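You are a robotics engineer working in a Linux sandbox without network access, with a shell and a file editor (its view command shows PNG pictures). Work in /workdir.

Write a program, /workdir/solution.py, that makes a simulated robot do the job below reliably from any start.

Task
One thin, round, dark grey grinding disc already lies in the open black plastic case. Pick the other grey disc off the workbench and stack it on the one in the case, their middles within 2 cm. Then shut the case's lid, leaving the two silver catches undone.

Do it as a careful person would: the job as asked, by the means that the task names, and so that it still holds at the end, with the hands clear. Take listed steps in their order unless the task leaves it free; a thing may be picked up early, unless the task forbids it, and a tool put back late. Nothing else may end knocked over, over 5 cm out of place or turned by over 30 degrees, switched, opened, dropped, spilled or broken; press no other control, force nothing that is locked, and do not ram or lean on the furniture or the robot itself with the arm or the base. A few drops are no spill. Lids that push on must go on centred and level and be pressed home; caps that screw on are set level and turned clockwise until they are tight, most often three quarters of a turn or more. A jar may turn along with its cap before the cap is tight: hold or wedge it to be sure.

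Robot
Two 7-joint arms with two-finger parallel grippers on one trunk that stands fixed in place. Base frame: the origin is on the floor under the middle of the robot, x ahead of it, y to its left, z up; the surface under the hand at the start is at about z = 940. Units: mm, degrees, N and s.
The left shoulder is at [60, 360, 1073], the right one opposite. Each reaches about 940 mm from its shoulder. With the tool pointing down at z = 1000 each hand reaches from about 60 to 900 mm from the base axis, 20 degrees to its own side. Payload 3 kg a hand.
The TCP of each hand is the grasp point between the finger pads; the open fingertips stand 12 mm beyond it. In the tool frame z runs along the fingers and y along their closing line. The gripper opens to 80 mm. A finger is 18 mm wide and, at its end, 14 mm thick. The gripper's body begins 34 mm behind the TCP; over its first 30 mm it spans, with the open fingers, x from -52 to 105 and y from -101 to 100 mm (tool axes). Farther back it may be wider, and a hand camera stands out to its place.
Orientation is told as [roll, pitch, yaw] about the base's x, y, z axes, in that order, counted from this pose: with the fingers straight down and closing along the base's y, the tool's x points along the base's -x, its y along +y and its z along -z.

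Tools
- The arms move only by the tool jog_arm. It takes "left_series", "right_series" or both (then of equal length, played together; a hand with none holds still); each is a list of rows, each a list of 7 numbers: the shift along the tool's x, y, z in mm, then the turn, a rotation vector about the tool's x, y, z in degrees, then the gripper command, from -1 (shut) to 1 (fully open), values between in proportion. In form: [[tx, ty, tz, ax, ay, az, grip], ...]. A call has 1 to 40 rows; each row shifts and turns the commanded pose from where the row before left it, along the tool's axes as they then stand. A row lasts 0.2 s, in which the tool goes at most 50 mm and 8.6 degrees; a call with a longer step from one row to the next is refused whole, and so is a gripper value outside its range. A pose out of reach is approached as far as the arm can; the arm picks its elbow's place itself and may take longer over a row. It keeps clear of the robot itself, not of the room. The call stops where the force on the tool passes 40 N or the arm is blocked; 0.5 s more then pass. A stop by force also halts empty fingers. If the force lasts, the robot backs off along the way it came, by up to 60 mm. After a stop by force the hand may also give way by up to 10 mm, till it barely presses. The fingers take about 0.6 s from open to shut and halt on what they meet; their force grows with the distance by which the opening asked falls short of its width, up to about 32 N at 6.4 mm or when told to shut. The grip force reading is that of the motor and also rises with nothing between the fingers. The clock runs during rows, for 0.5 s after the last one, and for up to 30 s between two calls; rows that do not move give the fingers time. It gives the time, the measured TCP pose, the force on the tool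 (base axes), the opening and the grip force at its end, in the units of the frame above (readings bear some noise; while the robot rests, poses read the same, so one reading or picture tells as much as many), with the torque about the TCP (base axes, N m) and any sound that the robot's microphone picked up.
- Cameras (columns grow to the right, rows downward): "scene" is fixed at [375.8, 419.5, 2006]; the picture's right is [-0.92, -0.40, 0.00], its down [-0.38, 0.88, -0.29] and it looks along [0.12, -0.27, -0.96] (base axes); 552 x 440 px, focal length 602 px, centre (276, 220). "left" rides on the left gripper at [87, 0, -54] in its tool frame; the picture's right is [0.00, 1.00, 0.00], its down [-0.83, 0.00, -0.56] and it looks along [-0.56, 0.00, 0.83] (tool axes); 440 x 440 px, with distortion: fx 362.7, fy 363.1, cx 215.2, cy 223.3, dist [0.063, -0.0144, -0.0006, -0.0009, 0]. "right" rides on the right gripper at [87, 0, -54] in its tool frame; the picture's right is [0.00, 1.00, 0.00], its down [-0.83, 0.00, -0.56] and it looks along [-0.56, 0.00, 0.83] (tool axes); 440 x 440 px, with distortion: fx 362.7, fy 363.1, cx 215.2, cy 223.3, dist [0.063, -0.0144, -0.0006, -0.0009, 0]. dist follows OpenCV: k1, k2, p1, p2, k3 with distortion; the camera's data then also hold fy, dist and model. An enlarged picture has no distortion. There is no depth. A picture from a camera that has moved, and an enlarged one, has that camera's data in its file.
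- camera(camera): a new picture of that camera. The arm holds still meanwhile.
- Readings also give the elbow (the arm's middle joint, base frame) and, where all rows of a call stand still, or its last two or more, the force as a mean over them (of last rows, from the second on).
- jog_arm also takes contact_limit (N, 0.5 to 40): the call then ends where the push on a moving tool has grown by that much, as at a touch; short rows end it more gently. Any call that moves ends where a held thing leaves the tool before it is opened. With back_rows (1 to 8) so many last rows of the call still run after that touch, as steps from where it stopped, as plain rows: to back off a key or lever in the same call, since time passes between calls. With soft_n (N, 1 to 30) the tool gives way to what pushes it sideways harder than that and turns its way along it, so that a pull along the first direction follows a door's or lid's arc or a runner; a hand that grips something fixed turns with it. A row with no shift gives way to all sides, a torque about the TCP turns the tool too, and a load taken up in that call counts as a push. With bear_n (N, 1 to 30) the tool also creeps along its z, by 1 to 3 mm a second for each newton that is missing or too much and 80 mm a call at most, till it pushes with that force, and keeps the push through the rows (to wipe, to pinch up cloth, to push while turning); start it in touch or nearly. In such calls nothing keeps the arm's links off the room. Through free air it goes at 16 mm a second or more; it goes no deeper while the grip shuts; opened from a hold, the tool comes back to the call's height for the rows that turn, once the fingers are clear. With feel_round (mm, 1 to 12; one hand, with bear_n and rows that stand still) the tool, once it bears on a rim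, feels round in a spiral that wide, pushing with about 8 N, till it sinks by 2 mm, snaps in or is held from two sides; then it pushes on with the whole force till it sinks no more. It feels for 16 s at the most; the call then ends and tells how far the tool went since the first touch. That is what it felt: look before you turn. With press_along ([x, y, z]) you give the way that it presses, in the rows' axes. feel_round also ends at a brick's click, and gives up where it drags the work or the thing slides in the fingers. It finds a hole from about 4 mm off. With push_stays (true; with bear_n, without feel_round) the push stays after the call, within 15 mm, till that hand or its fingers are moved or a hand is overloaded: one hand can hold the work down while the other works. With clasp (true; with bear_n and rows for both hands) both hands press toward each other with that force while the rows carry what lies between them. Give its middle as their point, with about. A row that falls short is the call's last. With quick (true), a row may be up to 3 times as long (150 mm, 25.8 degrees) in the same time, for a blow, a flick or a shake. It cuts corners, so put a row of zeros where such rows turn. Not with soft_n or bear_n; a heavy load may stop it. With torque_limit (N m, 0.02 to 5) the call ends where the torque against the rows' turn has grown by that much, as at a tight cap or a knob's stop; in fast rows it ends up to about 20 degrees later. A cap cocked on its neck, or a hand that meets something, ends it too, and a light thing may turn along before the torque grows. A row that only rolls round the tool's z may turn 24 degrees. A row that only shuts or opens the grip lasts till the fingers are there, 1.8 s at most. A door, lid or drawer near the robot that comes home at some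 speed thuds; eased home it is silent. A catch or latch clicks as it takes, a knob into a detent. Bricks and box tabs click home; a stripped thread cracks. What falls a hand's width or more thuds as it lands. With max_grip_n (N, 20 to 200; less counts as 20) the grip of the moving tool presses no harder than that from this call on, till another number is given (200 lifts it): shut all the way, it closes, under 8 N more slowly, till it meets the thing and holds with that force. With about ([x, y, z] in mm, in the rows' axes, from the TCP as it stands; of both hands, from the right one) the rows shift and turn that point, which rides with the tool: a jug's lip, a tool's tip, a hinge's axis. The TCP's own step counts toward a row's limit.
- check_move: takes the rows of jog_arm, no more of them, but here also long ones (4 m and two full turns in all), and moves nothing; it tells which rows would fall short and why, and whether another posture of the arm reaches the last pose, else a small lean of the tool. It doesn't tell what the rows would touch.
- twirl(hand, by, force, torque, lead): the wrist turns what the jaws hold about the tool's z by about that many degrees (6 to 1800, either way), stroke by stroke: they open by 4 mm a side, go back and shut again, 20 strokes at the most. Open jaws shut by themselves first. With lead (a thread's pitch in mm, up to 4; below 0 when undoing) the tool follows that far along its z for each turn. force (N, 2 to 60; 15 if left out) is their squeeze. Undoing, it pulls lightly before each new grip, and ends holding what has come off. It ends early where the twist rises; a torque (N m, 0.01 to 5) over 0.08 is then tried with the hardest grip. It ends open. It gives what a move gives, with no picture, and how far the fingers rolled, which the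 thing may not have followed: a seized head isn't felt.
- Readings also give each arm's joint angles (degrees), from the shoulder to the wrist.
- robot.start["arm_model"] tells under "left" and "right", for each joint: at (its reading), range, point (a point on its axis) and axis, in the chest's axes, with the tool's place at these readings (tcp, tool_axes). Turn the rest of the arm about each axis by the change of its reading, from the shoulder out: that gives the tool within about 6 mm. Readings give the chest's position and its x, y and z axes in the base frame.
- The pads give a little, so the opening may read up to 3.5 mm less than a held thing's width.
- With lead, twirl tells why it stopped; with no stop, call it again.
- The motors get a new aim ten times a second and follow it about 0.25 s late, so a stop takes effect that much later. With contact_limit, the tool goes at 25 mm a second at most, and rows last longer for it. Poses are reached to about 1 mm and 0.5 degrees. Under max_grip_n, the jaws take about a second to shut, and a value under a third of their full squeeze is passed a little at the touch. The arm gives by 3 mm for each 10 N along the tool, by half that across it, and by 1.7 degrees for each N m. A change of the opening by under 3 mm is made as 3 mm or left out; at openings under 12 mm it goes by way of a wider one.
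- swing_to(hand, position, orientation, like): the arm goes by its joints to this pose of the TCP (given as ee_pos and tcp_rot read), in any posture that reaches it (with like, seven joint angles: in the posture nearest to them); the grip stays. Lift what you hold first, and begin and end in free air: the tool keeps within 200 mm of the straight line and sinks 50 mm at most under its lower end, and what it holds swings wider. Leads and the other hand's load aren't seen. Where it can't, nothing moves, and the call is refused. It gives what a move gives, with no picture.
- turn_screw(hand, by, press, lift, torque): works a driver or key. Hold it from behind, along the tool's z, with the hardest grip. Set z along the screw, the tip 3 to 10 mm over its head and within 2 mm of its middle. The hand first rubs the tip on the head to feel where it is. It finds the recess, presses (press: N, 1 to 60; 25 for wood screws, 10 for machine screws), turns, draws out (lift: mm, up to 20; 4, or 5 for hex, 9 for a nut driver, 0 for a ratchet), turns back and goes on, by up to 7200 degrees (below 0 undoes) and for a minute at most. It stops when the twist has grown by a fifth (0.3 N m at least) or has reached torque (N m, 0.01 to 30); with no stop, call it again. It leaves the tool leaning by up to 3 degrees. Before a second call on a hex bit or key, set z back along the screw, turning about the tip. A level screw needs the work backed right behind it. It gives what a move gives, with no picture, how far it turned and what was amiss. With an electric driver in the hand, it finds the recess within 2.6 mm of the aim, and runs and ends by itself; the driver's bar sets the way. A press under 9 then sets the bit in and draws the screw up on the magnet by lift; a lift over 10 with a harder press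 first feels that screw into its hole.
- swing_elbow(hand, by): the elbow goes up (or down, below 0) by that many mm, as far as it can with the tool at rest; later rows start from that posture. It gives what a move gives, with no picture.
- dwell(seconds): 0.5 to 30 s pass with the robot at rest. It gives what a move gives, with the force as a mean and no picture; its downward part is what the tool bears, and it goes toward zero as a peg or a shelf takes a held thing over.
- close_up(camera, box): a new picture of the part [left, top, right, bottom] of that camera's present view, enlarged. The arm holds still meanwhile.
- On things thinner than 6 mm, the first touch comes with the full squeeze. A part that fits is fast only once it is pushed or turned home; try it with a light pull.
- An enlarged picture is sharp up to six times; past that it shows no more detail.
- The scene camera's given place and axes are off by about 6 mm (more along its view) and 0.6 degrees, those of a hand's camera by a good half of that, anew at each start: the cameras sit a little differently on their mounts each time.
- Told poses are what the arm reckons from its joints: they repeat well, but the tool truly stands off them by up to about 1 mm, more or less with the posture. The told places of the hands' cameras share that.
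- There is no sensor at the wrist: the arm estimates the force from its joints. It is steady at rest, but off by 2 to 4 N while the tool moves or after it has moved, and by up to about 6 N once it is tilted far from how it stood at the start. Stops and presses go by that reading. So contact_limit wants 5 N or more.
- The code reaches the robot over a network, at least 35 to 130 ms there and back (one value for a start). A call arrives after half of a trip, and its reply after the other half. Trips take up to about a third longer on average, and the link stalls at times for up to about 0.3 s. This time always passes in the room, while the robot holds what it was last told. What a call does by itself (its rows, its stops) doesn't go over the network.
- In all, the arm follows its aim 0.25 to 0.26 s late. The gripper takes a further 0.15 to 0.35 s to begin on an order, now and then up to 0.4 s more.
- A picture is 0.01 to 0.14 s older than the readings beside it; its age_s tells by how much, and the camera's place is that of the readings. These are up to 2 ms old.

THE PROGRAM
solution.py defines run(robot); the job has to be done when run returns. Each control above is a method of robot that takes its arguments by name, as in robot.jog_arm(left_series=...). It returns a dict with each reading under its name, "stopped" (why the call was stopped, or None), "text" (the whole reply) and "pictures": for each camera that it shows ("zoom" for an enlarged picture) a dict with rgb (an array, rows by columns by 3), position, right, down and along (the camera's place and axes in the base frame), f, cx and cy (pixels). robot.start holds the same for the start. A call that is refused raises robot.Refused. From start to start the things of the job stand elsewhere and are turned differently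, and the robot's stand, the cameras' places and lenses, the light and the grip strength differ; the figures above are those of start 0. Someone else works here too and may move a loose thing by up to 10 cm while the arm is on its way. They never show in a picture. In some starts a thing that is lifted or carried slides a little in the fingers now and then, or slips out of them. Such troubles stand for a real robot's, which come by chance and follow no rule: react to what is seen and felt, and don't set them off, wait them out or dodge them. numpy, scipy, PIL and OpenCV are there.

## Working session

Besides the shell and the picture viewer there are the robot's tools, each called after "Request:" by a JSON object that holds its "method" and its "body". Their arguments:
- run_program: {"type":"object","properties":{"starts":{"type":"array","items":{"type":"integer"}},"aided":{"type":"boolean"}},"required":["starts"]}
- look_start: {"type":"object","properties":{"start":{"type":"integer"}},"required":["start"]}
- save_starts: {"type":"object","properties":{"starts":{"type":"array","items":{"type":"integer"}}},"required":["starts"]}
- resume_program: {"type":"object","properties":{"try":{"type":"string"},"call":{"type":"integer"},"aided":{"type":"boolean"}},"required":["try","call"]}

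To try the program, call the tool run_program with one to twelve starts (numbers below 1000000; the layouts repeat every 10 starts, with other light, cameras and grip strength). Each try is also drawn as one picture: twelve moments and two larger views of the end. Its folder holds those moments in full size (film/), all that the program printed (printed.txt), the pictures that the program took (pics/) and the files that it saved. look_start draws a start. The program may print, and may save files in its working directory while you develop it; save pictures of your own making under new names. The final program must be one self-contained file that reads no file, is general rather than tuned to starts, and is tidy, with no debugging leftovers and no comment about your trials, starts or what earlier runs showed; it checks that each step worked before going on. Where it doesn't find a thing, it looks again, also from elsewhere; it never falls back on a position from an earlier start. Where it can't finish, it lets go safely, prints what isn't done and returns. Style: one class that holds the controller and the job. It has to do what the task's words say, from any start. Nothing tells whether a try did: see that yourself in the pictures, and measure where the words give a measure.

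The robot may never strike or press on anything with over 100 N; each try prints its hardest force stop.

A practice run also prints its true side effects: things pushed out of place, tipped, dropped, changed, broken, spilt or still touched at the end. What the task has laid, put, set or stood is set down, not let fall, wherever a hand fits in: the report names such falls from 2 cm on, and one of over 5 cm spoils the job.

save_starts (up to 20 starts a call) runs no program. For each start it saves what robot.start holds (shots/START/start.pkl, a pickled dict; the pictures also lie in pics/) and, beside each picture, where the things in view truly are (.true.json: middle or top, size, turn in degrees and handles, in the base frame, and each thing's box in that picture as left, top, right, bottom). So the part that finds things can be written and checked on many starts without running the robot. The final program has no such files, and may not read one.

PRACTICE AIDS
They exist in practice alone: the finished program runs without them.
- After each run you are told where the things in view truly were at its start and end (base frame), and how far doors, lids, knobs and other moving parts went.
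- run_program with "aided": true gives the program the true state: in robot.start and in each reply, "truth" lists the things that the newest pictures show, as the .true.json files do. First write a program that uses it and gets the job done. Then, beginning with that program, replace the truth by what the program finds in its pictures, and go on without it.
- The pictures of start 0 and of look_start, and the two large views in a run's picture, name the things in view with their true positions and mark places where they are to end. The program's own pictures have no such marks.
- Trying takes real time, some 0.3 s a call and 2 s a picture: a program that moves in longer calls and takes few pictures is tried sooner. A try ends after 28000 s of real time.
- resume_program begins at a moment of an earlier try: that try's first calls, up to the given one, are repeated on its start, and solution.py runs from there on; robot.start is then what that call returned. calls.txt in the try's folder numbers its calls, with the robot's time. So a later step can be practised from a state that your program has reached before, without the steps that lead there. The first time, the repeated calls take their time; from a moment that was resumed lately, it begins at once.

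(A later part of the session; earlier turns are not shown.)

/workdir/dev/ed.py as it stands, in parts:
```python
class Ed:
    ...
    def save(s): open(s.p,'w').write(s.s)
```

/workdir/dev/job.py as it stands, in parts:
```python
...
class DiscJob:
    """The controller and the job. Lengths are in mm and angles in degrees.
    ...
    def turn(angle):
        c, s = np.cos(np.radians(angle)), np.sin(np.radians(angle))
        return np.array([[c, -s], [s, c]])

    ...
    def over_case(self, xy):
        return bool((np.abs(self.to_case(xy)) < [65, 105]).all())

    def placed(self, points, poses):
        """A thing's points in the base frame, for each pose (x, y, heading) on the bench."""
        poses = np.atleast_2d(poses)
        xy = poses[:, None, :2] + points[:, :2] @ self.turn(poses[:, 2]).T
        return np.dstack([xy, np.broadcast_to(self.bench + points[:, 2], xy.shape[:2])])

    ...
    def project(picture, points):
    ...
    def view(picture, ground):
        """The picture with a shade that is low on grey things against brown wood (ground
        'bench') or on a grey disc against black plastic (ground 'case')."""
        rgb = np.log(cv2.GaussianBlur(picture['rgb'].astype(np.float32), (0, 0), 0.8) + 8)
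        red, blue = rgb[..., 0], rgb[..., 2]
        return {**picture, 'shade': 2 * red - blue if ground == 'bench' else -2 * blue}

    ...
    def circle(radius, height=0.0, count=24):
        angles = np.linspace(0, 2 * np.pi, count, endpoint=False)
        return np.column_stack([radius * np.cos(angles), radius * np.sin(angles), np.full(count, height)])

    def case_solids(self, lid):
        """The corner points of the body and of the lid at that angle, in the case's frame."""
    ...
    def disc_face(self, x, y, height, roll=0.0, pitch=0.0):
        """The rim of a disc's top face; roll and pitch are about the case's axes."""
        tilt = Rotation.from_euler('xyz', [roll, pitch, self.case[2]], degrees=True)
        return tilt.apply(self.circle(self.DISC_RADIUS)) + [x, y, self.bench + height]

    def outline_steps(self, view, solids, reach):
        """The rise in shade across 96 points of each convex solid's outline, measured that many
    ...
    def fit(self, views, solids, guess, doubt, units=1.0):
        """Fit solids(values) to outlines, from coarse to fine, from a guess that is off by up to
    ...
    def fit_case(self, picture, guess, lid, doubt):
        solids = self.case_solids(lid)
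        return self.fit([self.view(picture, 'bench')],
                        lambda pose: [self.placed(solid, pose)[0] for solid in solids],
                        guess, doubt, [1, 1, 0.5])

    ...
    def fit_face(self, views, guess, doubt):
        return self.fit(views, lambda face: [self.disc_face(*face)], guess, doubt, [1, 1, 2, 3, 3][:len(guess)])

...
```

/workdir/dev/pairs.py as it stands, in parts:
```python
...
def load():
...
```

Request:
{"method": "run_program", "body": {"starts": [196,197,198,172], "aided": true}}

```text
start 196: the program ran to its end; ended at 16 s after 10 calls; force stops 0; side effects: none; picture: runs/034_start196/film.png
truly, at the start (base frame, mm): grinding disc middle [528.0, 480.0, 942.0], turned -103.0 degrees; grinding disc middle [495.0, 95.0, 946.0], turned 180.0 degrees; bit case lid middle [599.0, 117.0, 1054.0], turned to 110.0 degrees (shut 0.0, open 110.0); right catch of the bit case middle [408.0, 48.0, 970.0], turned to 70.0 degrees (shut 0.0, open 70.0); left catch of the bit case middle [444.0, 248.0, 970.0], turned to 70.0 degrees (shut 0.0, open 70.0); bit case middle [500.0, 135.0, 967.0], turned -100.0 degrees; brown paper middle [412.0, -80.0, 941.0], its own corners [[446.0, 23.0, 940.0], [361.0, 16.0, 940.0], [378.0, -183.0, 940.0], [463.0, -176.0, 940.0]], 100% lying open; grinding point middle [504.0, 165.0, 951.0], turned -10.0 degrees; grinding point middle [509.0, 194.0, 951.0], turned -10.0 degrees
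truly, at the end (base frame, mm): grinding disc middle [528.0, 480.0, 942.0], turned -103.0 degrees; grinding disc middle [495.0, 95.0, 946.0], turned 180.0 degrees; bit case lid middle [599.0, 117.0, 1054.0], turned to 110.0 degrees (shut 0.0, open 110.0); left catch of the bit case middle [444.0, 248.0, 970.0], turned to 70.0 degrees (shut 0.0, open 70.0); rag middle [571.0, -297.0, 954.0], its own corners [[580.0, -276.0, 941.0], [489.0, -247.0, 941.0], [577.0, -404.0, 941.0], [700.0, -310.0, 941.0]], 27% lying open; squeeze bottle middle [675.0, -570.0, 1060.0], turned -180.0 degrees
truly, parts that move: bit case lid turns from 0 (shut) to 110 (open) degrees: 110 at the start, 110 to 110 on the way, 110 at the end; right catch of the bit case turns from 0 (shut) to 70 (open) degrees: 70 at the start, 70 to 70 on the way, 70 at the end; left catch of the bit case turns from 0 (shut) to 70 (open) degrees: 70 at the start, 70 to 70 on the way, 70 at the end
Not done: stack the disc and shut the lid; the open case with a disc in it is not to be seen.

start 197: the program ran to its end; ended at 175 s after 109 calls; force stops 0; side effects: none; picture: runs/034_start197/film.png
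truly, at the start (base frame, mm): grinding disc middle [803.0, 317.0, 942.0], turned 131.0 degrees; grinding disc middle [545.0, 95.0, 946.0], turned 180.0 degrees; bit case lid middle [649.0, 117.0, 1054.0], turned to 110.0 degrees (shut 0.0, open 110.0); left catch of the bit case middle [494.0, 248.0, 970.0], turned to 70.0 degrees (shut 0.0, open 70.0); right catch of the bit case middle [458.0, 48.0, 970.0], turned to 70.0 degrees (shut 0.0, open 70.0); brown paper middle [462.0, -80.0, 941.0], its own corners [[496.0, 23.0, 940.0], [411.0, 16.0, 940.0], [428.0, -184.0, 940.0], [513.0, -176.0, 940.0]], 100% lying open; bit case middle [550.0, 135.0, 967.0], turned -100.0 degrees; grinding point middle [559.0, 194.0, 951.0], turned -10.0 degrees; grinding point middle [554.0, 165.0, 951.0], turned -10.0 degrees
truly, at the end (base frame, mm): grinding disc middle [553.0, 71.0, 951.0], turned 127.0 degrees; bit case lid middle [549.0, 134.0, 1009.0], turned to -0.0 degrees (shut 0.0, open 110.0); bit case middle [550.0, 134.0, 967.0], turned -100.0 degrees; left catch of the bit case middle [494.0, 247.0, 970.0], turned to 70.0 degrees (shut 0.0, open 70.0); right catch of the bit case middle [458.0, 47.0, 970.0], turned to 70.0 degrees (shut 0.0, open 70.0); brown paper middle [462.0, -80.0, 941.0], its own corners [[496.0, 23.0, 940.0], [411.0, 16.0, 940.0], [428.0, -184.0, 940.0], [513.0, -176.0, 940.0]], 100% lying open; rag middle [621.0, -297.0, 954.0], its own corners [[630.0, -276.0, 941.0], [538.0, -247.0, 941.0], [627.0, -405.0, 941.0], [750.0, -310.0, 941.0]], 27% lying open
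truly, parts that move: bit case lid turns from 0 (shut) to 110 (open) degrees: 110 at the start, -0 to 110 on the way, -0 at the end; left catch of the bit case turns from 0 (shut) to 70 (open) degrees: 70 at the start, 70 to 70 on the way, 70 at the end; right catch of the bit case turns from 0 (shut) to 70 (open) degrees: 70 at the start, 70 to 70 on the way, 70 at the end; radio volume knob turns from 0 (shut) to 270 (open) degrees: 0 at the start, 0 to 0 on the way, 0 at the end; radio tuning knob turns from 0 (shut) to 270 (open) degrees: 0 at the start, 0 to 0 on the way, 0 at the end
calib True [5.1 1.2 0.1] case [549.2 135.6 -10.4] lower [544.9  96.1]
bench [214. 230.] -> [217. 225.] 
bench [217. 225.] -> [259. 285.] 
drag [246. 289.] [-41.  11.]
bench [259. 285.] -> [219. 294.] 
bench [219. 294.] -> [219. 295.] HELD [0.2 0.6] yaw -10
LOW [-26.   4.]
insp [-30.    8.1  12.4   1.3  -8.1] low [  3.3 -39.5]  d(-30,6,11 t8) d(3,-41,6 t0)
drag [  3. -39.] [ 13. -22.]
insp [-29.4   7.6  12.    5.2  -5.3] low [ 15.9 -60.8]  d(-30,6,10 t8) d(16,-62,6 t0)
incase True 22.0 58.3
insp [ 15.  -41.5  13.7   0.    0. ] low [ 15.5 -61. ] UPSIDE d(15,-44,11 t0) d(15,-63,6 t0)
drag [ 15. -42.] [  0. -20.]
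insp [ 15.2 -61.3  14.4   0.    0. ] low [ 15.5 -61. ]  d(15,-63,11 t0) d(15,-63,6 t0)
Done: the disc is stacked and the lid is shut.

start 198: the program ran to its end; ended at 221 s after 149 calls; force stops 0; side effects: none; picture: runs/034_start198/film.png
truly, at the start (base frame, mm): grinding disc middle [705.0, 423.0, 942.0], turned -4.0 degrees; grinding disc middle [445.0, 95.0, 946.0], turned 180.0 degrees; bit case lid middle [549.0, 117.0, 1054.0], turned to 110.0 degrees (shut 0.0, open 110.0); left catch of the bit case middle [394.0, 248.0, 970.0], turned to 70.0 degrees (shut 0.0, open 70.0); right catch of the bit case middle [358.0, 48.0, 970.0], turned to 70.0 degrees (shut 0.0, open 70.0); brown paper middle [362.0, -80.0, 941.0], its own corners [[396.0, 23.0, 940.0], [311.0, 16.0, 940.0], [328.0, -183.0, 940.0], [413.0, -176.0, 940.0]], 100% lying open; bit case middle [450.0, 135.0, 967.0], turned -100.0 degrees; grinding point middle [459.0, 194.0, 951.0], turned -10.0 degrees; grinding point middle [454.0, 165.0, 951.0], turned -10.0 degrees; rag middle [521.0, -297.0, 954.0], its own corners [[530.0, -276.0, 941.0], [439.0, -247.0, 941.0], [527.0, -404.0, 941.0], [650.0, -310.0, 941.0]], 27% lying open
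truly, at the end (base frame, mm): bit case lid middle [449.0, 135.0, 1009.0], turned to -0.0 degrees (shut 0.0, open 110.0); bit case middle [450.0, 135.0, 967.0], turned -100.0 degrees; right catch of the bit case middle [358.0, 48.0, 970.0], turned to 70.0 degrees (shut 0.0, open 70.0); left catch of the bit case middle [394.0, 248.0, 970.0], turned to 70.0 degrees (shut 0.0, open 70.0); rag middle [521.0, -297.0, 954.0], its own corners [[530.0, -276.0, 941.0], [439.0, -247.0, 941.0], [527.0, -404.0, 941.0], [650.0, -310.0, 941.0]], 27% lying open; brown paper middle [362.0, -80.0, 941.0], its own corners [[396.0, 23.0, 940.0], [311.0, 16.0, 940.0], [328.0, -183.0, 940.0], [413.0, -176.0, 940.0]], 100% lying open; squeeze bottle middle [625.0, -570.0, 1060.0], turned -180.0 degrees
truly, parts that move: bit case lid turns from 0 (shut) to 110 (open) degrees: 110 at the start, -0 to 110 on the way, -0 at the end; left catch of the bit case turns from 0 (shut) to 70 (open) degrees: 70 at the start, 70 to 70 on the way, 70 at the end; right catch of the bit case turns from 0 (shut) to 70 (open) degrees: 70 at the start, 70 to 70 on the way, 70 at the end; radio volume knob turns from 0 (shut) to 270 (open) degrees: 0 at the start, 0 to 0 on the way, 0 at the end; radio tuning knob turns from 0 (shut) to 270 (open) degrees: 0 at the start, 0 to 0 on the way, 0 at the end
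calib True [-5.7 -0.4 -2.3] case [449.8 134.6 -10. ] lower [444.3  95.7]
bench [200. 332.] -> [209. 278.] 
bench [209. 278.] -> [206. 276.] HELD [-0.2  0. ] yaw -9
LOW [-26. -40.]
insp None low [  3.5 -39.4]  d(-23,-39,11 t0) d(2,-40,6 t0)
search d(-23,-39,11 t0) d(2,-40,6 t0)
Trying again: the loose disc is not to be seen.
insp [-23.2 -38.6  11.3   0.    0. ] low [  2.5 -39.2]  d(-23,-39,11 t0) d(2,-39,6 t0)
drag [-18. -39.] [26.  2.]
insp [  2.  -37.1  10.   -4.2  -3.4] low [  2.5 -39.2]  d(2,-38,11 t0) d(2,-39,6 t0)
incase True 22.7 58.1
insp [  1.8 -39.2   9.5  -6.7  -4.7] low [  2.5 -39.2] UPSIDE d(1,-40,11 t0) d(3,-39,6 t0)
incase False 112.1 80.2
insp [ -3.  -37.8  10.2  -4.   -2.4] low [  2.5 -39.2]  d(-3,-38,11 t0) d(3,-35,6 t0)
Trying again: the lid does not shut.
Trying again: the case is not to be seen.
Not done: shut the lid; the case is not to be seen.

start 172: the program ran to its end; ended at 146 s after 89 calls; force stops 0; side effects: none; picture: runs/034_start172/film.png
truly, at the start (base frame, mm): grinding disc middle [750.0, 594.0, 942.0], turned -104.0 degrees; grinding disc middle [545.0, 145.0, 946.0], turned 180.0 degrees; bit case lid middle [649.0, 167.0, 1054.0], turned to 110.0 degrees (shut 0.0, open 110.0); right catch of the bit case middle [458.0, 98.0, 970.0], turned to 70.0 degrees (shut 0.0, open 70.0); brown paper middle [462.0, -30.0, 941.0], its own corners [[496.0, 73.0, 940.0], [411.0, 66.0, 940.0], [428.0, -133.0, 940.0], [513.0, -126.0, 940.0]], 100% lying open; bit case middle [550.0, 185.0, 967.0], turned -100.0 degrees; rag middle [621.0, -247.0, 954.0], its own corners [[630.0, -226.0, 941.0], [539.0, -197.0, 941.0], [627.0, -354.0, 941.0], [750.0, -260.0, 941.0]], 27% lying open; grinding point middle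 [554.0, 215.0, 951.0], turned -10.0 degrees; left catch of the bit case middle [494.0, 298.0, 970.0], turned to 70.0 degrees (shut 0.0, open 70.0); grinding point middle [559.0, 244.0, 951.0], turned -10.0 degrees
truly, at the end (base frame, mm): grinding disc middle [544.0, 142.0, 951.0], turned -104.0 degrees; bit case lid middle [549.0, 184.0, 1009.0], turned to -0.0 degrees (shut 0.0, open 110.0); bit case middle [550.0, 184.0, 967.0], turned -100.0 degrees; right catch of the bit case middle [458.0, 97.0, 970.0], turned to 70.0 degrees (shut 0.0, open 70.0); left catch of the bit case middle [493.0, 297.0, 970.0], turned to 70.0 degrees (shut 0.0, open 70.0); rag middle [621.0, -247.0, 954.0], its own corners [[630.0, -226.0, 941.0], [539.0, -197.0, 941.0], [627.0, -354.0, 941.0], [750.0, -260.0, 941.0]], 27% lying open; brown paper middle [462.0, -30.0, 941.0], its own corners [[496.0, 73.0, 940.0], [411.0, 66.0, 940.0], [428.0, -133.0, 940.0], [513.0, -126.0, 940.0]], 100% lying open; squeeze bottle middle [725.0, -520.0, 1060.0], turned -180.0 degrees
truly, parts that move: bit case lid turns from 0 (shut) to 110 (open) degrees: 110 at the start, -0 to 110 on the way, -0 at the end; right catch of the bit case turns from 0 (shut) to 70 (open) degrees: 70 at the start, 70 to 70 on the way, 70 at the end; left catch of the bit case turns from 0 (shut) to 70 (open) degrees: 70 at the start, 70 to 70 on the way, 70 at the end; radio volume knob turns from 0 (shut) to 270 (open) degrees: 0 at the start, 0 to 0 on the way, 0 at the end; radio tuning knob turns from 0 (shut) to 270 (open) degrees: 0 at the start, 0 to 0 on the way, 0 at the end
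calib True [ 2.8 -0.6 -4. ] case [551.9 182.8 -10.2] lower [545.9 143.7]
bench [119. 436.] -> [124. 438.] 
bench [124. 438.] -> [121. 436.] HELD [-2.2 -2.3] yaw -10
LOW [-30.  -6.]
insp [-29.6  -6.2   9.5  -3.5  -4. ] low [  2.5 -40.2]  d(-33,-5,10 t6) d(0,-38,6 t0)
drag [-16. -21.] [ 32. -31.]
insp [  1.1 -37.   13.1   0.    0. ] low [  2.5 -40.2]  d(-1,-35,11 t0) d(1,-39,6 t0)
incase True 22.6 57.8
insp [  1.9 -41.8  13.4   0.    0. ] low [  2.5 -40.2] UPSIDE d(0,-40,11 t0) d(1,-40,6 t0)
incase False 114.6 79.9
insp [  2.  -42.8  13.7   0.    0. ] low [  2.5 -40.2]  d(0,-41,11 t0) d(1,-41,6 t0)
Done: the disc is stacked and the lid is shut.
```

```bash
cd /workdir && ls runs/034_start196/pics | grep png | tr '\n' ' '; cat runs/034_start196/calls.txt | tr '\n' ';'; python - <<'E'
import pickle,numpy as np
from PIL import Image
a=pickle.load(open('runs/034_start196/shots.pkl','rb'))
b=pickle.load(open('runs/034_start198/shots.pkl','rb'))
print([s['cam'] for s in a]); print([(i,s['cam'],int(s['pic']['position'][2])) for i,s in enumerate(b)])
def im(s): return np.array(Image.fromarray(s['pic']['rgb'].astype('uint8')).resize((440,440 if s['cam']!='scene' else 351)).crop((0,0,440,440)))
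ins=[i for i,s in enumerate(b) if abs(s['pic']['position'][2]-1164)<5]
Image.fromarray(np.vstack([np.hstack([im(a[i]) for i in (0,1,2)]),np.hstack([im(b[i]) for i in (ins[2],ins[-4],-1)])])).save('dev/v.png')
E
```

```text
000_left.png 000_right.png 000_scene.png 002_scene.png 003_left.png 004_right.png 008_scene.png 009_left.png 010_right.png 1 1.9 s jog_arm;2 2.0 s camera;3 4.0 s camera;4 6.0 s camera;5 9.0 s jog_arm;6 9.7 s jog_arm;7 9.8 s camera;8 11.6 s camera;9 13.5 s camera;10 16.1 s jog_arm;['scene', 'left', 'right', 'scene', 'left', 'right']
[(0, 'scene', 2022), (1, 'scene', 2022), (2, 'zoom', 2022), (3, 'left', 1162), (4, 'left', 1163), (5, 'left', 1242), (6, 'left', 1107), (7, 'left', 1031), (8, 'left', 1107), (9, 'left', 1107), (10, 'left', 1030), (11, 'left', 1005), (12, 'left', 1108), (13, 'left', 1162), (14, 'left', 1162), (15, 'left', 1242), (16, 'scene', 2022), (17, 'zoom', 2022), (18, 'left', 1244), (19, 'scene', 2022), (20, 'zoom', 2022), (21, 'left', 1242), (22, 'scene', 2022), (23, 'zoom', 2022), (24, 'left', 1244), (25, 'scene', 2022), (26, 'zoom', 2022), (27, 'left', 1242), (28, 'scene', 2022), (29, 'zoom', 2022), (30, 'zoom', 2022), (31, 'left', 1243), (32, 'scene', 2022), (33, 'zoom', 2022), (34, 'zoom', 2022), (35, 'left', 1242), (36, 'scene', 2022), (37, 'zoom', 2022), (38, 'left', 1242), (39, 'left', 1163), (40, 'left', 1162), (41, 'left', 1162), (42, 'left', 1161), (43, 'left', 1163), (44, 'left', 1161), (45, 'left', 1163), (46, 'left', 1161), (47, 'left', 1242), (48, 'left', 1243), (49, 'left', 1243), (50, 'left', 1242), (51, 'left', 1242), (52, 'left', 1242), (53, 'left', 1242), (54, 'left', 1241), (55, 'left', 1241), (56, 'left', 1241), (57, 'left', 1241)]
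```

View /workdir/dev/v.png

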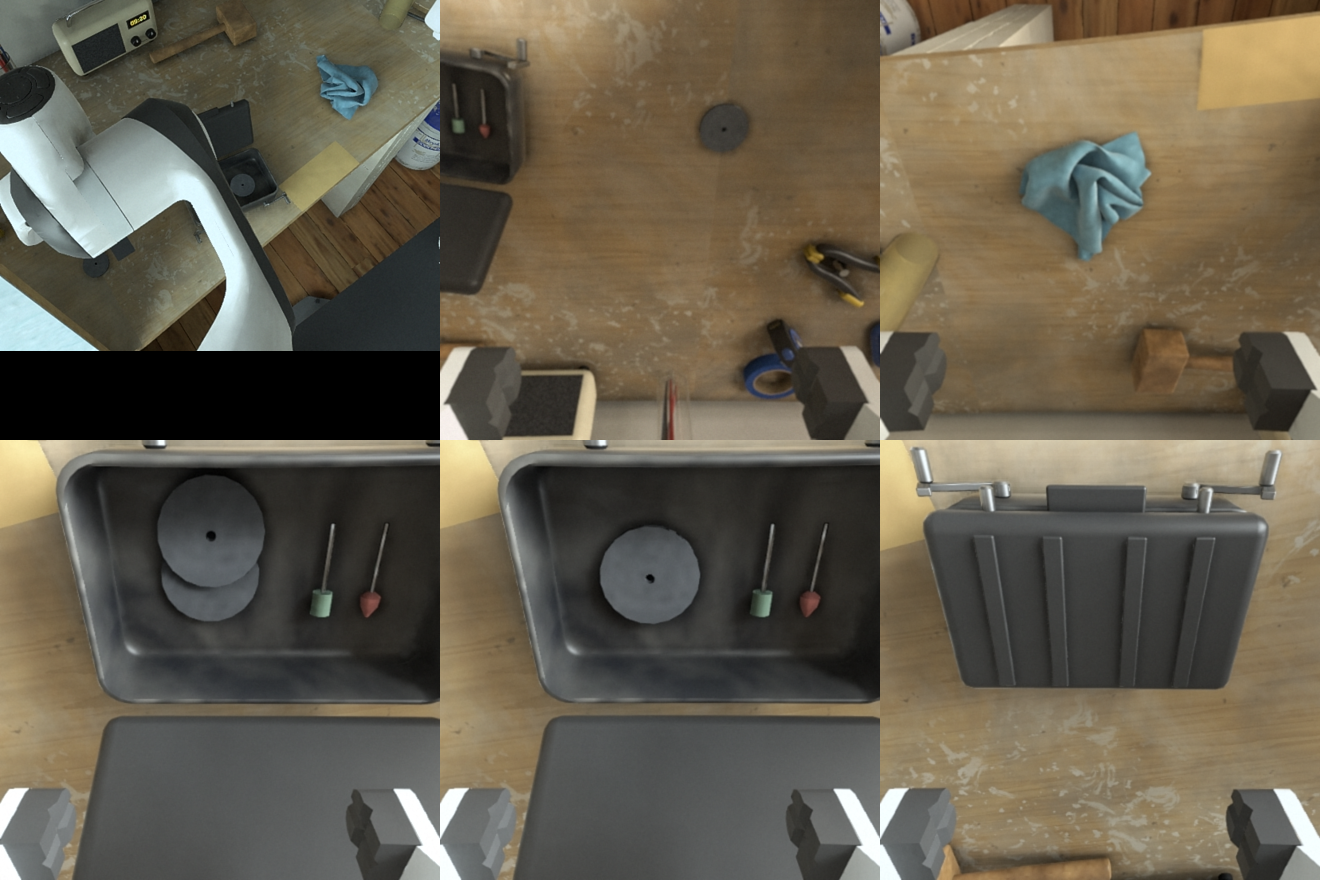

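```bash
cd /workdir && cat > dev/t20.py <<'E'
import sys,pickle,glob,numpy as np
sys.path.insert(0,'dev')
from job import DiscJob
np.set_printoptions(suppress=True,precision=1,linewidth=200)
class R: start={}
j=DiscJob(R())
b=pickle.load(open('runs/034_start198/shots.pkl','rb'))
err=b[10]['err']
def pic(s): return {**s['pic'],'position':np.array(s['pic']['position'])-s['axes']@err}
for i in (47,48,49,50,57):
    s=b[i]; j.case=s['case']
    fits={lid:j.fit_case(pic(s),j.case,lid,24) for lid in (0,10,20,30,40,110)}
    print(i,j.case,[(l,f[0]-[450,135,-10],round(f[1],2)) for l,f in fits.items()])
j.case=b[10]['case']
for i in (3,4,41,42,43,44,45,46):
    s=b[i]; v=j.view(pic(s),'case'); T=max([t for t in s['truth'] if t['name']=='grinding disc' and j.over_case(t['centre'][:2])],key=lambda t:t['centre'][2])
    f,sh=j.fit_face([v],[*T['centre'][:2],12],4)
    print(i,round(s['pic']['age_s'],2) if 'age_s' in s['pic'] else '',f-[*T['centre'][:2],0],round(sh,2))
print({k:v for k,v in b[41]['pic'].items() if k!='rgb'})
E
python dev/t20.py
```

```text
47 [449.8 134.2 -10.1] [(0, array([  8.8, -12.3,   0.5]), np.float64(0.46)), (10, array([  3.6, -16.4,   4.1]), np.float64(0.35)), (20, array([10.9, -2.8, -0.3]), np.float64(0.31)), (30, array([10.9, -2.7, -0.3]), np.float64(0.33)), (40, array([11. , -2.6, -0.2]), np.float64(0.38)), (110, array([-0.2, -0.3, -0.1]), np.float64(0.7))]
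48 [449.8 134.7 -10.1] [(0, array([-1.5,  2.3, -0.6]), np.float64(0.5)), (10, array([-4.6, -7.1,  3.4]), np.float64(0.41)), (20, array([ -5.1, -13.3,   6. ]), np.float64(0.32)), (30, array([-7.2, -3.8,  4.7]), np.float64(0.27)), (40, array([26.7,  3.4,  0. ]), np.float64(0.13)), (110, array([-1.1,  0.6, 13.5]), np.float64(0.16))]
49 [449.8 134.7 -10.1] [(0, array([-2. ,  2.6, -0.2]), np.float64(0.49)), (10, array([-4.6, -6.9,  3.5]), np.float64(0.42)), (20, array([ -5.2, -12.9,   6. ]), np.float64(0.32)), (30, array([-9.6, 18.9, -0.1]), np.float64(0.25)), (40, array([26.7,  3.4, -0.3]), np.float64(0.12)), (110, array([-2.2,  0.8, 13.3]), np.float64(0.16))]
50 [449.8 134.7 -10.1] [(0, array([-1.1,  2.6, -0.7]), np.float64(0.54)), (10, array([-4.4, -6.4,  3.4]), np.float64(0.45)), (20, array([ -5.2, -12.3,   5.8]), np.float64(0.34)), (30, array([-7. , -3.4,  4.9]), np.float64(0.29)), (40, array([27.2,  3.9,  0. ]), np.float64(0.13)), (110, array([ -0.8, -10.8,  12.5]), np.float64(0.19))]
57 [449.8 134.7 -10.1] [(0, array([-2.7,  3. ,  0.2]), np.float64(0.48)), (10, array([-8.4, -4.8, -0.1]), np.float64(0.51)), (20, array([ -8.7, -11.5,   7.9]), np.float64(0.34)), (30, array([-11.8,   9.9,  -0.1]), np.float64(0.3)), (40, array([26.7,  3.6, -0. ]), np.float64(0.13)), (110, array([ -2.9, -10. ,  12.3]), np.float64(0.19))]
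3 0.1 [-0.7  0.8  9.3] 1.0
4 0.11 [-0.6  0.8  8.7] 1.0
41 0.11 [-0.6  0.  12.9] 1.0
42 0.08 [-1.1  2.3 14.3] 1.0
43 0.1 [ 0.1 -0.3 12.8] 1.0
44 0.09 [-1.7  3.4 16.3] 1.0
45 0.08 [-0.2  0.4 11.9] 1.0
46 0.09 [-0.4  1.5 12.9] 1.0
{'position': array([ 370.4,  109.9, 1162.9]), 'right': array([0.2, 1. , 0. ]), 'down': array([ 0.8, -0.1,  0.6]), 'along': array([ 0.6, -0.1, -0.8]), 'f': 362.7, 'cx': 215.2, 'cy': 223.3, 'fy': 363.1, 'dist': array([ 0.1, -0. , -0. , -0. ,  0. ]), 'model': 'radial', 'age_s': 0.108}
```

```bash
cd /workdir && cat > dev/t21.py <<'E'
import sys,pickle,glob,numpy as np
sys.path.insert(0,'dev')
from job import DiscJob
from pairs import load
np.set_printoptions(suppress=True,precision=1,linewidth=200)
class R: start={}
j=DiscJob(R()); seen={}
for d in load():
    if d['name'][:3]<'029' or len(d['discs'])<2: continue
    T=d['discs'][-1]
    if T['tilt']%180>2 or T['centre'][2]<950 or np.linalg.norm(np.subtract(T['centre'][:2],d['discs'][0]['centre'][:2]))>6: continue
    if seen.get(d['name'][:6],0)>0: continue
    seen[d['name'][:6]]=1
    j.case=d['case']; vs=[j.view(p,'case') for p in d['pics']]
    fs=[j.fit_face([v],[*T['centre'][:2],14],4)[0] for v in vs]
    lv=j.fit_face(vs,[*T['centre'][:2],12],5)[0]; tl=j.fit_face(vs,np.pad(lv,(0,2)),3)[0]
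    fz=[j.fit([v],lambda q:[j.disc_face(*q,14)],T['centre'][:2],4)[0] for v in vs]
    print(d['name'],'z single',np.array([f[2] for f in fs]),'level',round(lv[2],1),'tilt',tl[2:],'diff',(fz[1]-fz[0])@j.turn(j.case[2]),'age',[p['age_s'] for p in d['pics']])
E
python dev/t21.py; grep -n "" runs/034_start198/calls.txt | sed -n 88,100p | tr '\n' ' '
```

```text
029172#2 z single [14.2 14.9] level 12.5 tilt [11.8 -2.5 -1.8] diff [-1.   1.7] age [0.038, 0.037]
029173#4 z single [14.6 14.2] level 13.0 tilt [12.8 -0.4 -0.9] diff [-0.3  0.9] age [0.048, 0.03]
029174#2 z single [14.6 15.2] level 13.8 tilt [13.6 -0.6 -0.7] diff [0.5 0.3] age [0.028, 0.024]
029175#2 z single [14.5 14.8] level 13.2 tilt [13.  -0.6 -0.7] diff [-0.1  0.7] age [0.023, 0.015]
029177#2 z single [13.9 14.4] level 12.7 tilt [12.2 -1.9 -0.9] diff [0.3 1.2] age [0.048, 0.041]
030180#2 z single [13.5 14.1] level 12.8 tilt [12.6 -1.  -0.4] diff [-0.1  0.8] age [0.02, 0.039]
030181#6 z single [14.7 13.9] level 12.8 tilt [12.2 -0.8 -1.4] diff [-0.9  1.1] age [0.122, 0.124]
030182#0 z single [12.8 13.9] level 12.5 tilt [12.2 -0.9 -0.5] diff [0.6 1. ] age [0.025, 0.034]
030183#2 z single [14.1 14.2] level 13.5 tilt [13.6 -0.7  0.2] diff [-0.5  0.4] age [0.09, 0.088]
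030184#6 z single [13.7 13.6] level 13.6 tilt [13.8 -0.7  0.2] diff [-0.1  0.2] age [0.049, 0.032]
030185#6 z single [14.4 13.8] level 14.0 tilt [13.2 -0.1 -0.4] diff [-0.1  0.1] age [0.044, 0.043]
030186#2 z single [14.3 14.4] level 12.8 tilt [12.3 -0.6 -1.5] diff [0. 1.] age [0.048, 0.044]
030187#6 z single [14.8 14.7] level 14.3 tilt [14.6 -0.9  0.2] diff [-0.4 -0.3] age [0.047, 0.048]
031188#2 z single [14.1 14.9] level 13.5 tilt [13.2 -1.8 -0.3] diff [0.2 0.5] age [0.054, 0.041]
032188#0 z single [14.4 15.1] level 13.4 tilt [13.2 -1.4 -0.2] diff [0.  0.8] age [0.053, 0.03]
032189#0 z single [14.  14.2] level 13.8 tilt [13.6 -0.5 -0. ] diff [0.  0.2] age [0.082, 0.092]
032192#0 z single [13.1 13.4] level 12.2 tilt [12.1 -0.8 -0.5] diff [-0.3  1.2] age [0.018, 0.027]
032193#0 z single [13.2 13.7] level 12.0 tilt [11.6 -0.8 -1. ] diff [0.4 1.3] age [0.109, 0.117]
033190#2 z single [14.6 16.8] level 14.6 tilt [13.8 -2.6 -1.1] diff [0.4 0.2] age [0.025, 0.041]
033191#6 z single [14.6 16.2] level 14.6 tilt [14.2 -3.  -0.3] diff [-0.1  0. ] age [0.098, 0.1]
033194#2 z single [13.8 14.2] level 13.0 tilt [12.5 -1.5 -0.9] diff [0.2 0.8] age [0.036, 0.048]
033195#10 z single [14.3 11.9] level 13.0 tilt [12.2 -2.8 -1.9] diff [-0.1  1.3] age [0.043, 0.027]
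034172#2 z single [14.3 15.5] level 13.1 tilt [12.2 -3.2 -3. ] diff [-0.5  1.3] age [0.026, 0.026]
034197#6 z single [14.5 14.3] level 13.8 tilt [13.6 -0.1 -0.6] diff [-0.5  0.3] age [0.052, 0.052]
034198#4 z single [12.9 14.2] level 11.3 tilt [10.  -4.2 -3.4] diff [-0.4  2.1] age [0.108, 0.084]
88:88 99.3 s jog_arm 89:89 102.3 s jog_arm 90:90 103.9 s jog_arm 91:91 105.2 s jog_arm 92:92 107.0 s jog_arm 93:93 108.1 s jog_arm 94:94 108.1 s camera 95:95 109.5 s jog_arm 96:96 109.5 s camera 97:97 112.1 s jog_arm 98:98 113.3 s jog_arm 99:99 115.6 s jog_arm 100:100 119.0 s jog_arm 
```

```bash
cd /workdir && cat > dev/t22.py <<'E'
import sys,pickle,glob,numpy as np,cv2
sys.path.insert(0,'dev')
from job import DiscJob
from PIL import Image
np.set_printoptions(suppress=True,precision=1,linewidth=200)
class R: start={}
j=DiscJob(R())
b=pickle.load(open('runs/034_start198/shots.pkl','rb'))
err=b[10]['err']; ims=[]
for i,lid in((47,110),(48,0)):
    s=b[i]; j.case=np.array([450,135,-10.]); p={**s['pic'],'position':np.array(s['pic']['position'])-s['axes']@err}
    v=j.view(p,'bench'); sh=v['shade']; print(np.percentile(sh,[2,50,98]))
    g=np.repeat(np.clip((sh-3.5)*110,0,255)[...,None],3,2).astype('uint8').copy(); c=p['rgb'].astype('uint8').copy()
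    for so in j.case_solids(lid):
        h=cv2.convexHull(j.project(v,j.placed(so,j.case)[0]).astype(np.float32)).astype(int)
        for im in (g,c): cv2.polylines(im,[h],True,(255,0,0),1)
    ims.append(np.hstack([c,g]))
Image.fromarray(np.vstack(ims)).save('dev/v.png')
E
python dev/t22.py
```

```text
[3.4 4.5 5.6]
[4.  5.3 5.8]
```

View /workdir/dev/v.png

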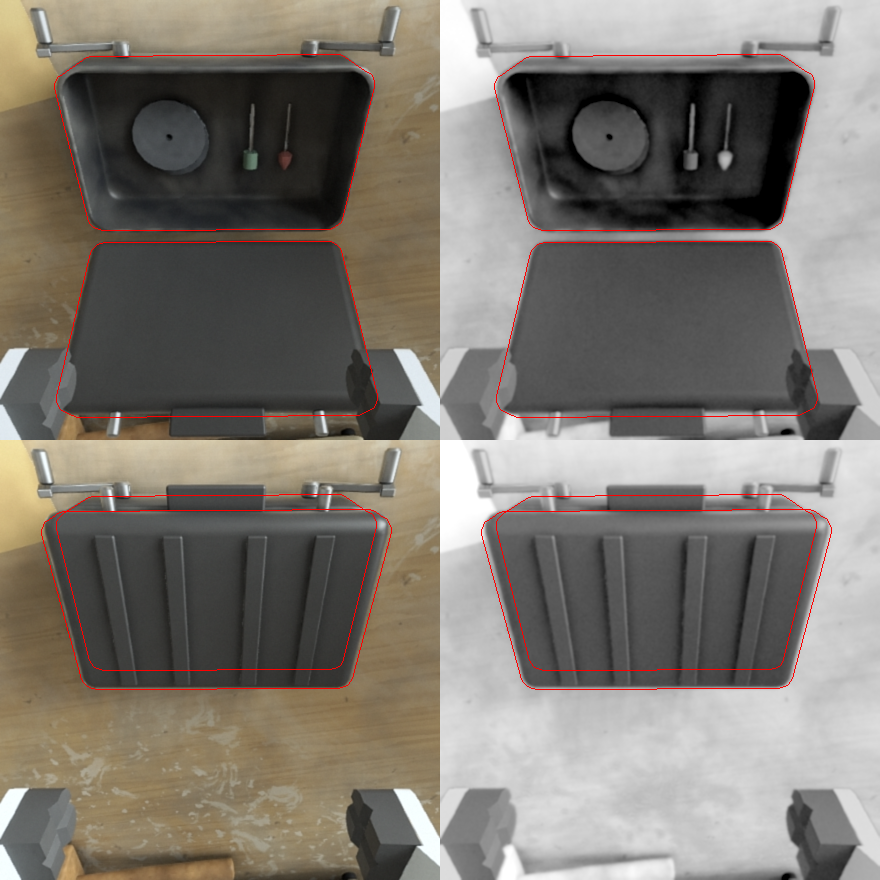

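```bash
cd /workdir && cat > dev/t23.py <<'E'
import sys,pickle,glob,numpy as np,cv2
sys.path.insert(0,'dev')
from job import DiscJob
from multiprocessing import Pool
np.set_printoptions(suppress=True,precision=2,linewidth=200)
class R: start={}
D=[]
for f in sorted(glob.glob('runs/*/shots.pkl')):
    got=set()
    for s in pickle.load(open(f,'rb'))[::-1]:
        if s['cam']!='left' or s.get('case') is None or 'err' not in s or not s['err'].any() or not s['truth'] or abs(s['pic']['position'][2]-1243)>4: continue
        T={t['name']:t for t in s['truth']}
        if 'bit case' not in T or 'bit case lid' not in T: continue
        c=np.array([*T['bit case']['centre'][:2],T['bit case']['yaw']+90.])
        if np.linalg.norm(np.array(s['pic']['position'][:2])-c[:2]-[-105,19])>15: continue
        lid=0 if T['bit case lid']['centre'][2]<1011 else 110 if abs(T['bit case lid']['centre'][2]-1054)<2 and T['bit case lid']['centre'][0]>c[0]+90 else None
        if lid is None or lid in got: continue
        got.add(lid); D.append((f[5:17],lid,c,s['case'],{**s['pic'],'position':np.array(s['pic']['position'])-s['axes']@s['err']}))
class J(DiscJob):
    dims=(61,103,63,103)
    def case_solids(self, lid):
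        def slab(half, *heights):
            ring = self.circle(11)[:, :2] @ self.turn(7.5)
            plan = ring + np.sign(ring) * (np.array(half) - 11)
            return np.vstack([np.column_stack([plan, np.full(len(plan), z)]) for z in heights])
        cover = slab(self.dims[2:], self.HINGE[1] + 5, self.HINGE[1] + 22)
        cover[:, ::2] = self.HINGE + (cover[:, ::2] - self.HINGE) @ self.turn(lid)
        return slab(self.dims[:2], 0, self.CASE_HEIGHT), cover
def one(a):
    dims,i=a; n,lid,c,guess,p=D[i]; j=J(R()); j.dims=dims; out=[]
    for l in ((0,10) if lid==0 else (110,100)):
        pose,sh=j.fit_case(p,guess,l,24); so=[j.placed(s,pose)[0] for s in j.case_solids(l)]
        st=j.outline_steps(j.view(p,'bench'),so,5.0)
        out+=[sh,np.sum(st>0.25)/np.isfinite(st).sum()]
        if l==lid: e=pose-c
    return lid,*out,*e
if __name__=='__main__':
  print(len(D))
  with Pool(2) as P:
    for dims in ((61,103,63,103),(61,102,62,101.5),(61,101.5,62,100.5)):
        o=np.array(P.map(one,[(dims,i) for i in range(len(D))]))
        for lid in (0,110):
            a=o[o[:,0]==lid][:,1:]
            print(dims,lid,len(a),'min',a.min(0)[:2],'med',np.median(a,0)[:4],'margin min',(a[:,:2]-a[:,2:4]).min(0),'err',a[:,4:].mean(0),a[:,4:].std(0))
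E
python dev/t23.py
```

```text
99
(61, 103, 63, 103) 0 45 min [0.48 0.59] med [0.73 0.83 0.45 0.6 ] margin min [-0.03  0.03] err [-0.91  0.64 -0.18] [1.29 1.4  0.32]
(61, 103, 63, 103) 110 54 min [0.7 0.8] med [0.8  0.87 0.76 0.84] margin min [-0.02 -0.03] err [ 0.   -0.64 -0.02] [1.29 1.12 0.3 ]
(61, 102, 62, 101.5) 0 45 min [0.7  0.78] med [0.75 0.83 0.44 0.6 ] margin min [0.21 0.06] err [-0.64  0.08 -0.14] [1.22 1.06 0.28]
(61, 102, 62, 101.5) 110 54 min [0.65 0.82] med [0.74 0.91 0.76 0.87] margin min [-0.12 -0.04] err [-0.53  0.46 -0.24] [1.26 1.68 0.42]
(61, 101.5, 62, 100.5) 0 45 min [0.61 0.77] med [0.74 0.83 0.47 0.63] margin min [0.09 0.05] err [-0.6  -0.17 -0.1 ] [1.26 1.14 0.28]
(61, 101.5, 62, 100.5) 110 54 min [0.64 0.8 ] med [0.75 0.9  0.77 0.88] margin min [-0.15 -0.04] err [-0.52  1.27 -0.34] [1.28 1.2  0.32]
```

```bash
cd /workdir && cat > dev/t24.py <<'E'
from t23 import *
def two(a):
    dims,i=a; n,lid,c,guess,p=D[i]; j=J(R()); j.dims=dims; out=[]
    for l in range(0,111,10):
        pose,sh=j.fit_case(p,guess,l,24); so=[j.placed(s,pose)[0] for s in j.case_solids(l)]
        st=j.outline_steps(j.view(p,'bench'),so,4.0)
        out.append([sh,np.sum(st>0.25)/np.isfinite(st).sum(),*(pose-c)])
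    return np.array(out)
if __name__=='__main__':
  with Pool(2) as P:
    for dims in ((61,103,63,101.5),):
        o=np.array(P.map(two,[(dims,i) for i in range(len(D))])); L=np.array([d[1] for d in D])
        for lid in (0,110):
            a=o[L==lid]
            for k in (0,1):
                print(dims,lid,k,'best',np.bincount(a[:,:,k].argmax(1)),'min',a[:,:,k].max(1).min().round(2),'max per angle',a[:,:,k].max(0),'min margin',(a[:,lid//10,k][:,None]-a[:,:,k]).min(0))
            print(a[:,lid//10,2:].mean(0),a[:,lid//10,2:].std(0),a[:,10,2:].mean(0))
E
cd dev && sed -i "s#'runs/\*#'/workdir/runs/*#; s#f\[5:17\]#f[14:26]#; s#insert(0,'dev')#insert(0,'/workdir/dev')#" t23.py && python t24.py
```

```text
(61, 103, 63, 101.5) 0 0 best [45] min 0.71 max per angle [0.78 0.54 0.5  0.42 0.31 0.31 0.19 0.23 0.26 0.28 0.3  0.27] min margin [0.   0.21 0.26 0.35 0.45 0.43 0.52 0.48 0.47 0.49 0.46 0.47]
(61, 103, 63, 101.5) 0 1 best [45] min 0.75 max per angle [0.84 0.64 0.53 0.47 0.45 0.33 0.2  0.23 0.26 0.29 0.33 0.3 ] min margin [0.   0.15 0.26 0.35 0.39 0.44 0.55 0.51 0.5  0.48 0.47 0.48]
[-1.11  0.21 -0.09] [1.26 1.08 0.28] [8.54 2.51 5.34]
(61, 103, 63, 101.5) 110 0 best [ 0  0  0  0  0  0  0  0  0  0 31 23] min 0.66 max per angle [0.48 0.45 0.37 0.4  0.43 0.57 0.63 0.63 0.64 0.65 0.86 0.84] min margin [ 0.2   0.24  0.34  0.33  0.29  0.2   0.09  0.09  0.08  0.08 -0.07  0.  ]
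(61, 103, 63, 101.5) 110 1 best [ 0  0  0  0  0  0  0  0  0  0 30 24] min 0.78 max per angle [0.5  0.47 0.39 0.41 0.44 0.6  0.64 0.64 0.66 0.68 0.9  0.93] min margin [ 0.29  0.34  0.4   0.42  0.35  0.3   0.14  0.15  0.14  0.14 -0.06  0.  ]
[-0.3  -0.51  0.03] [1.25 1.13 0.29] [-0.1  -0.78 -0.23]
```

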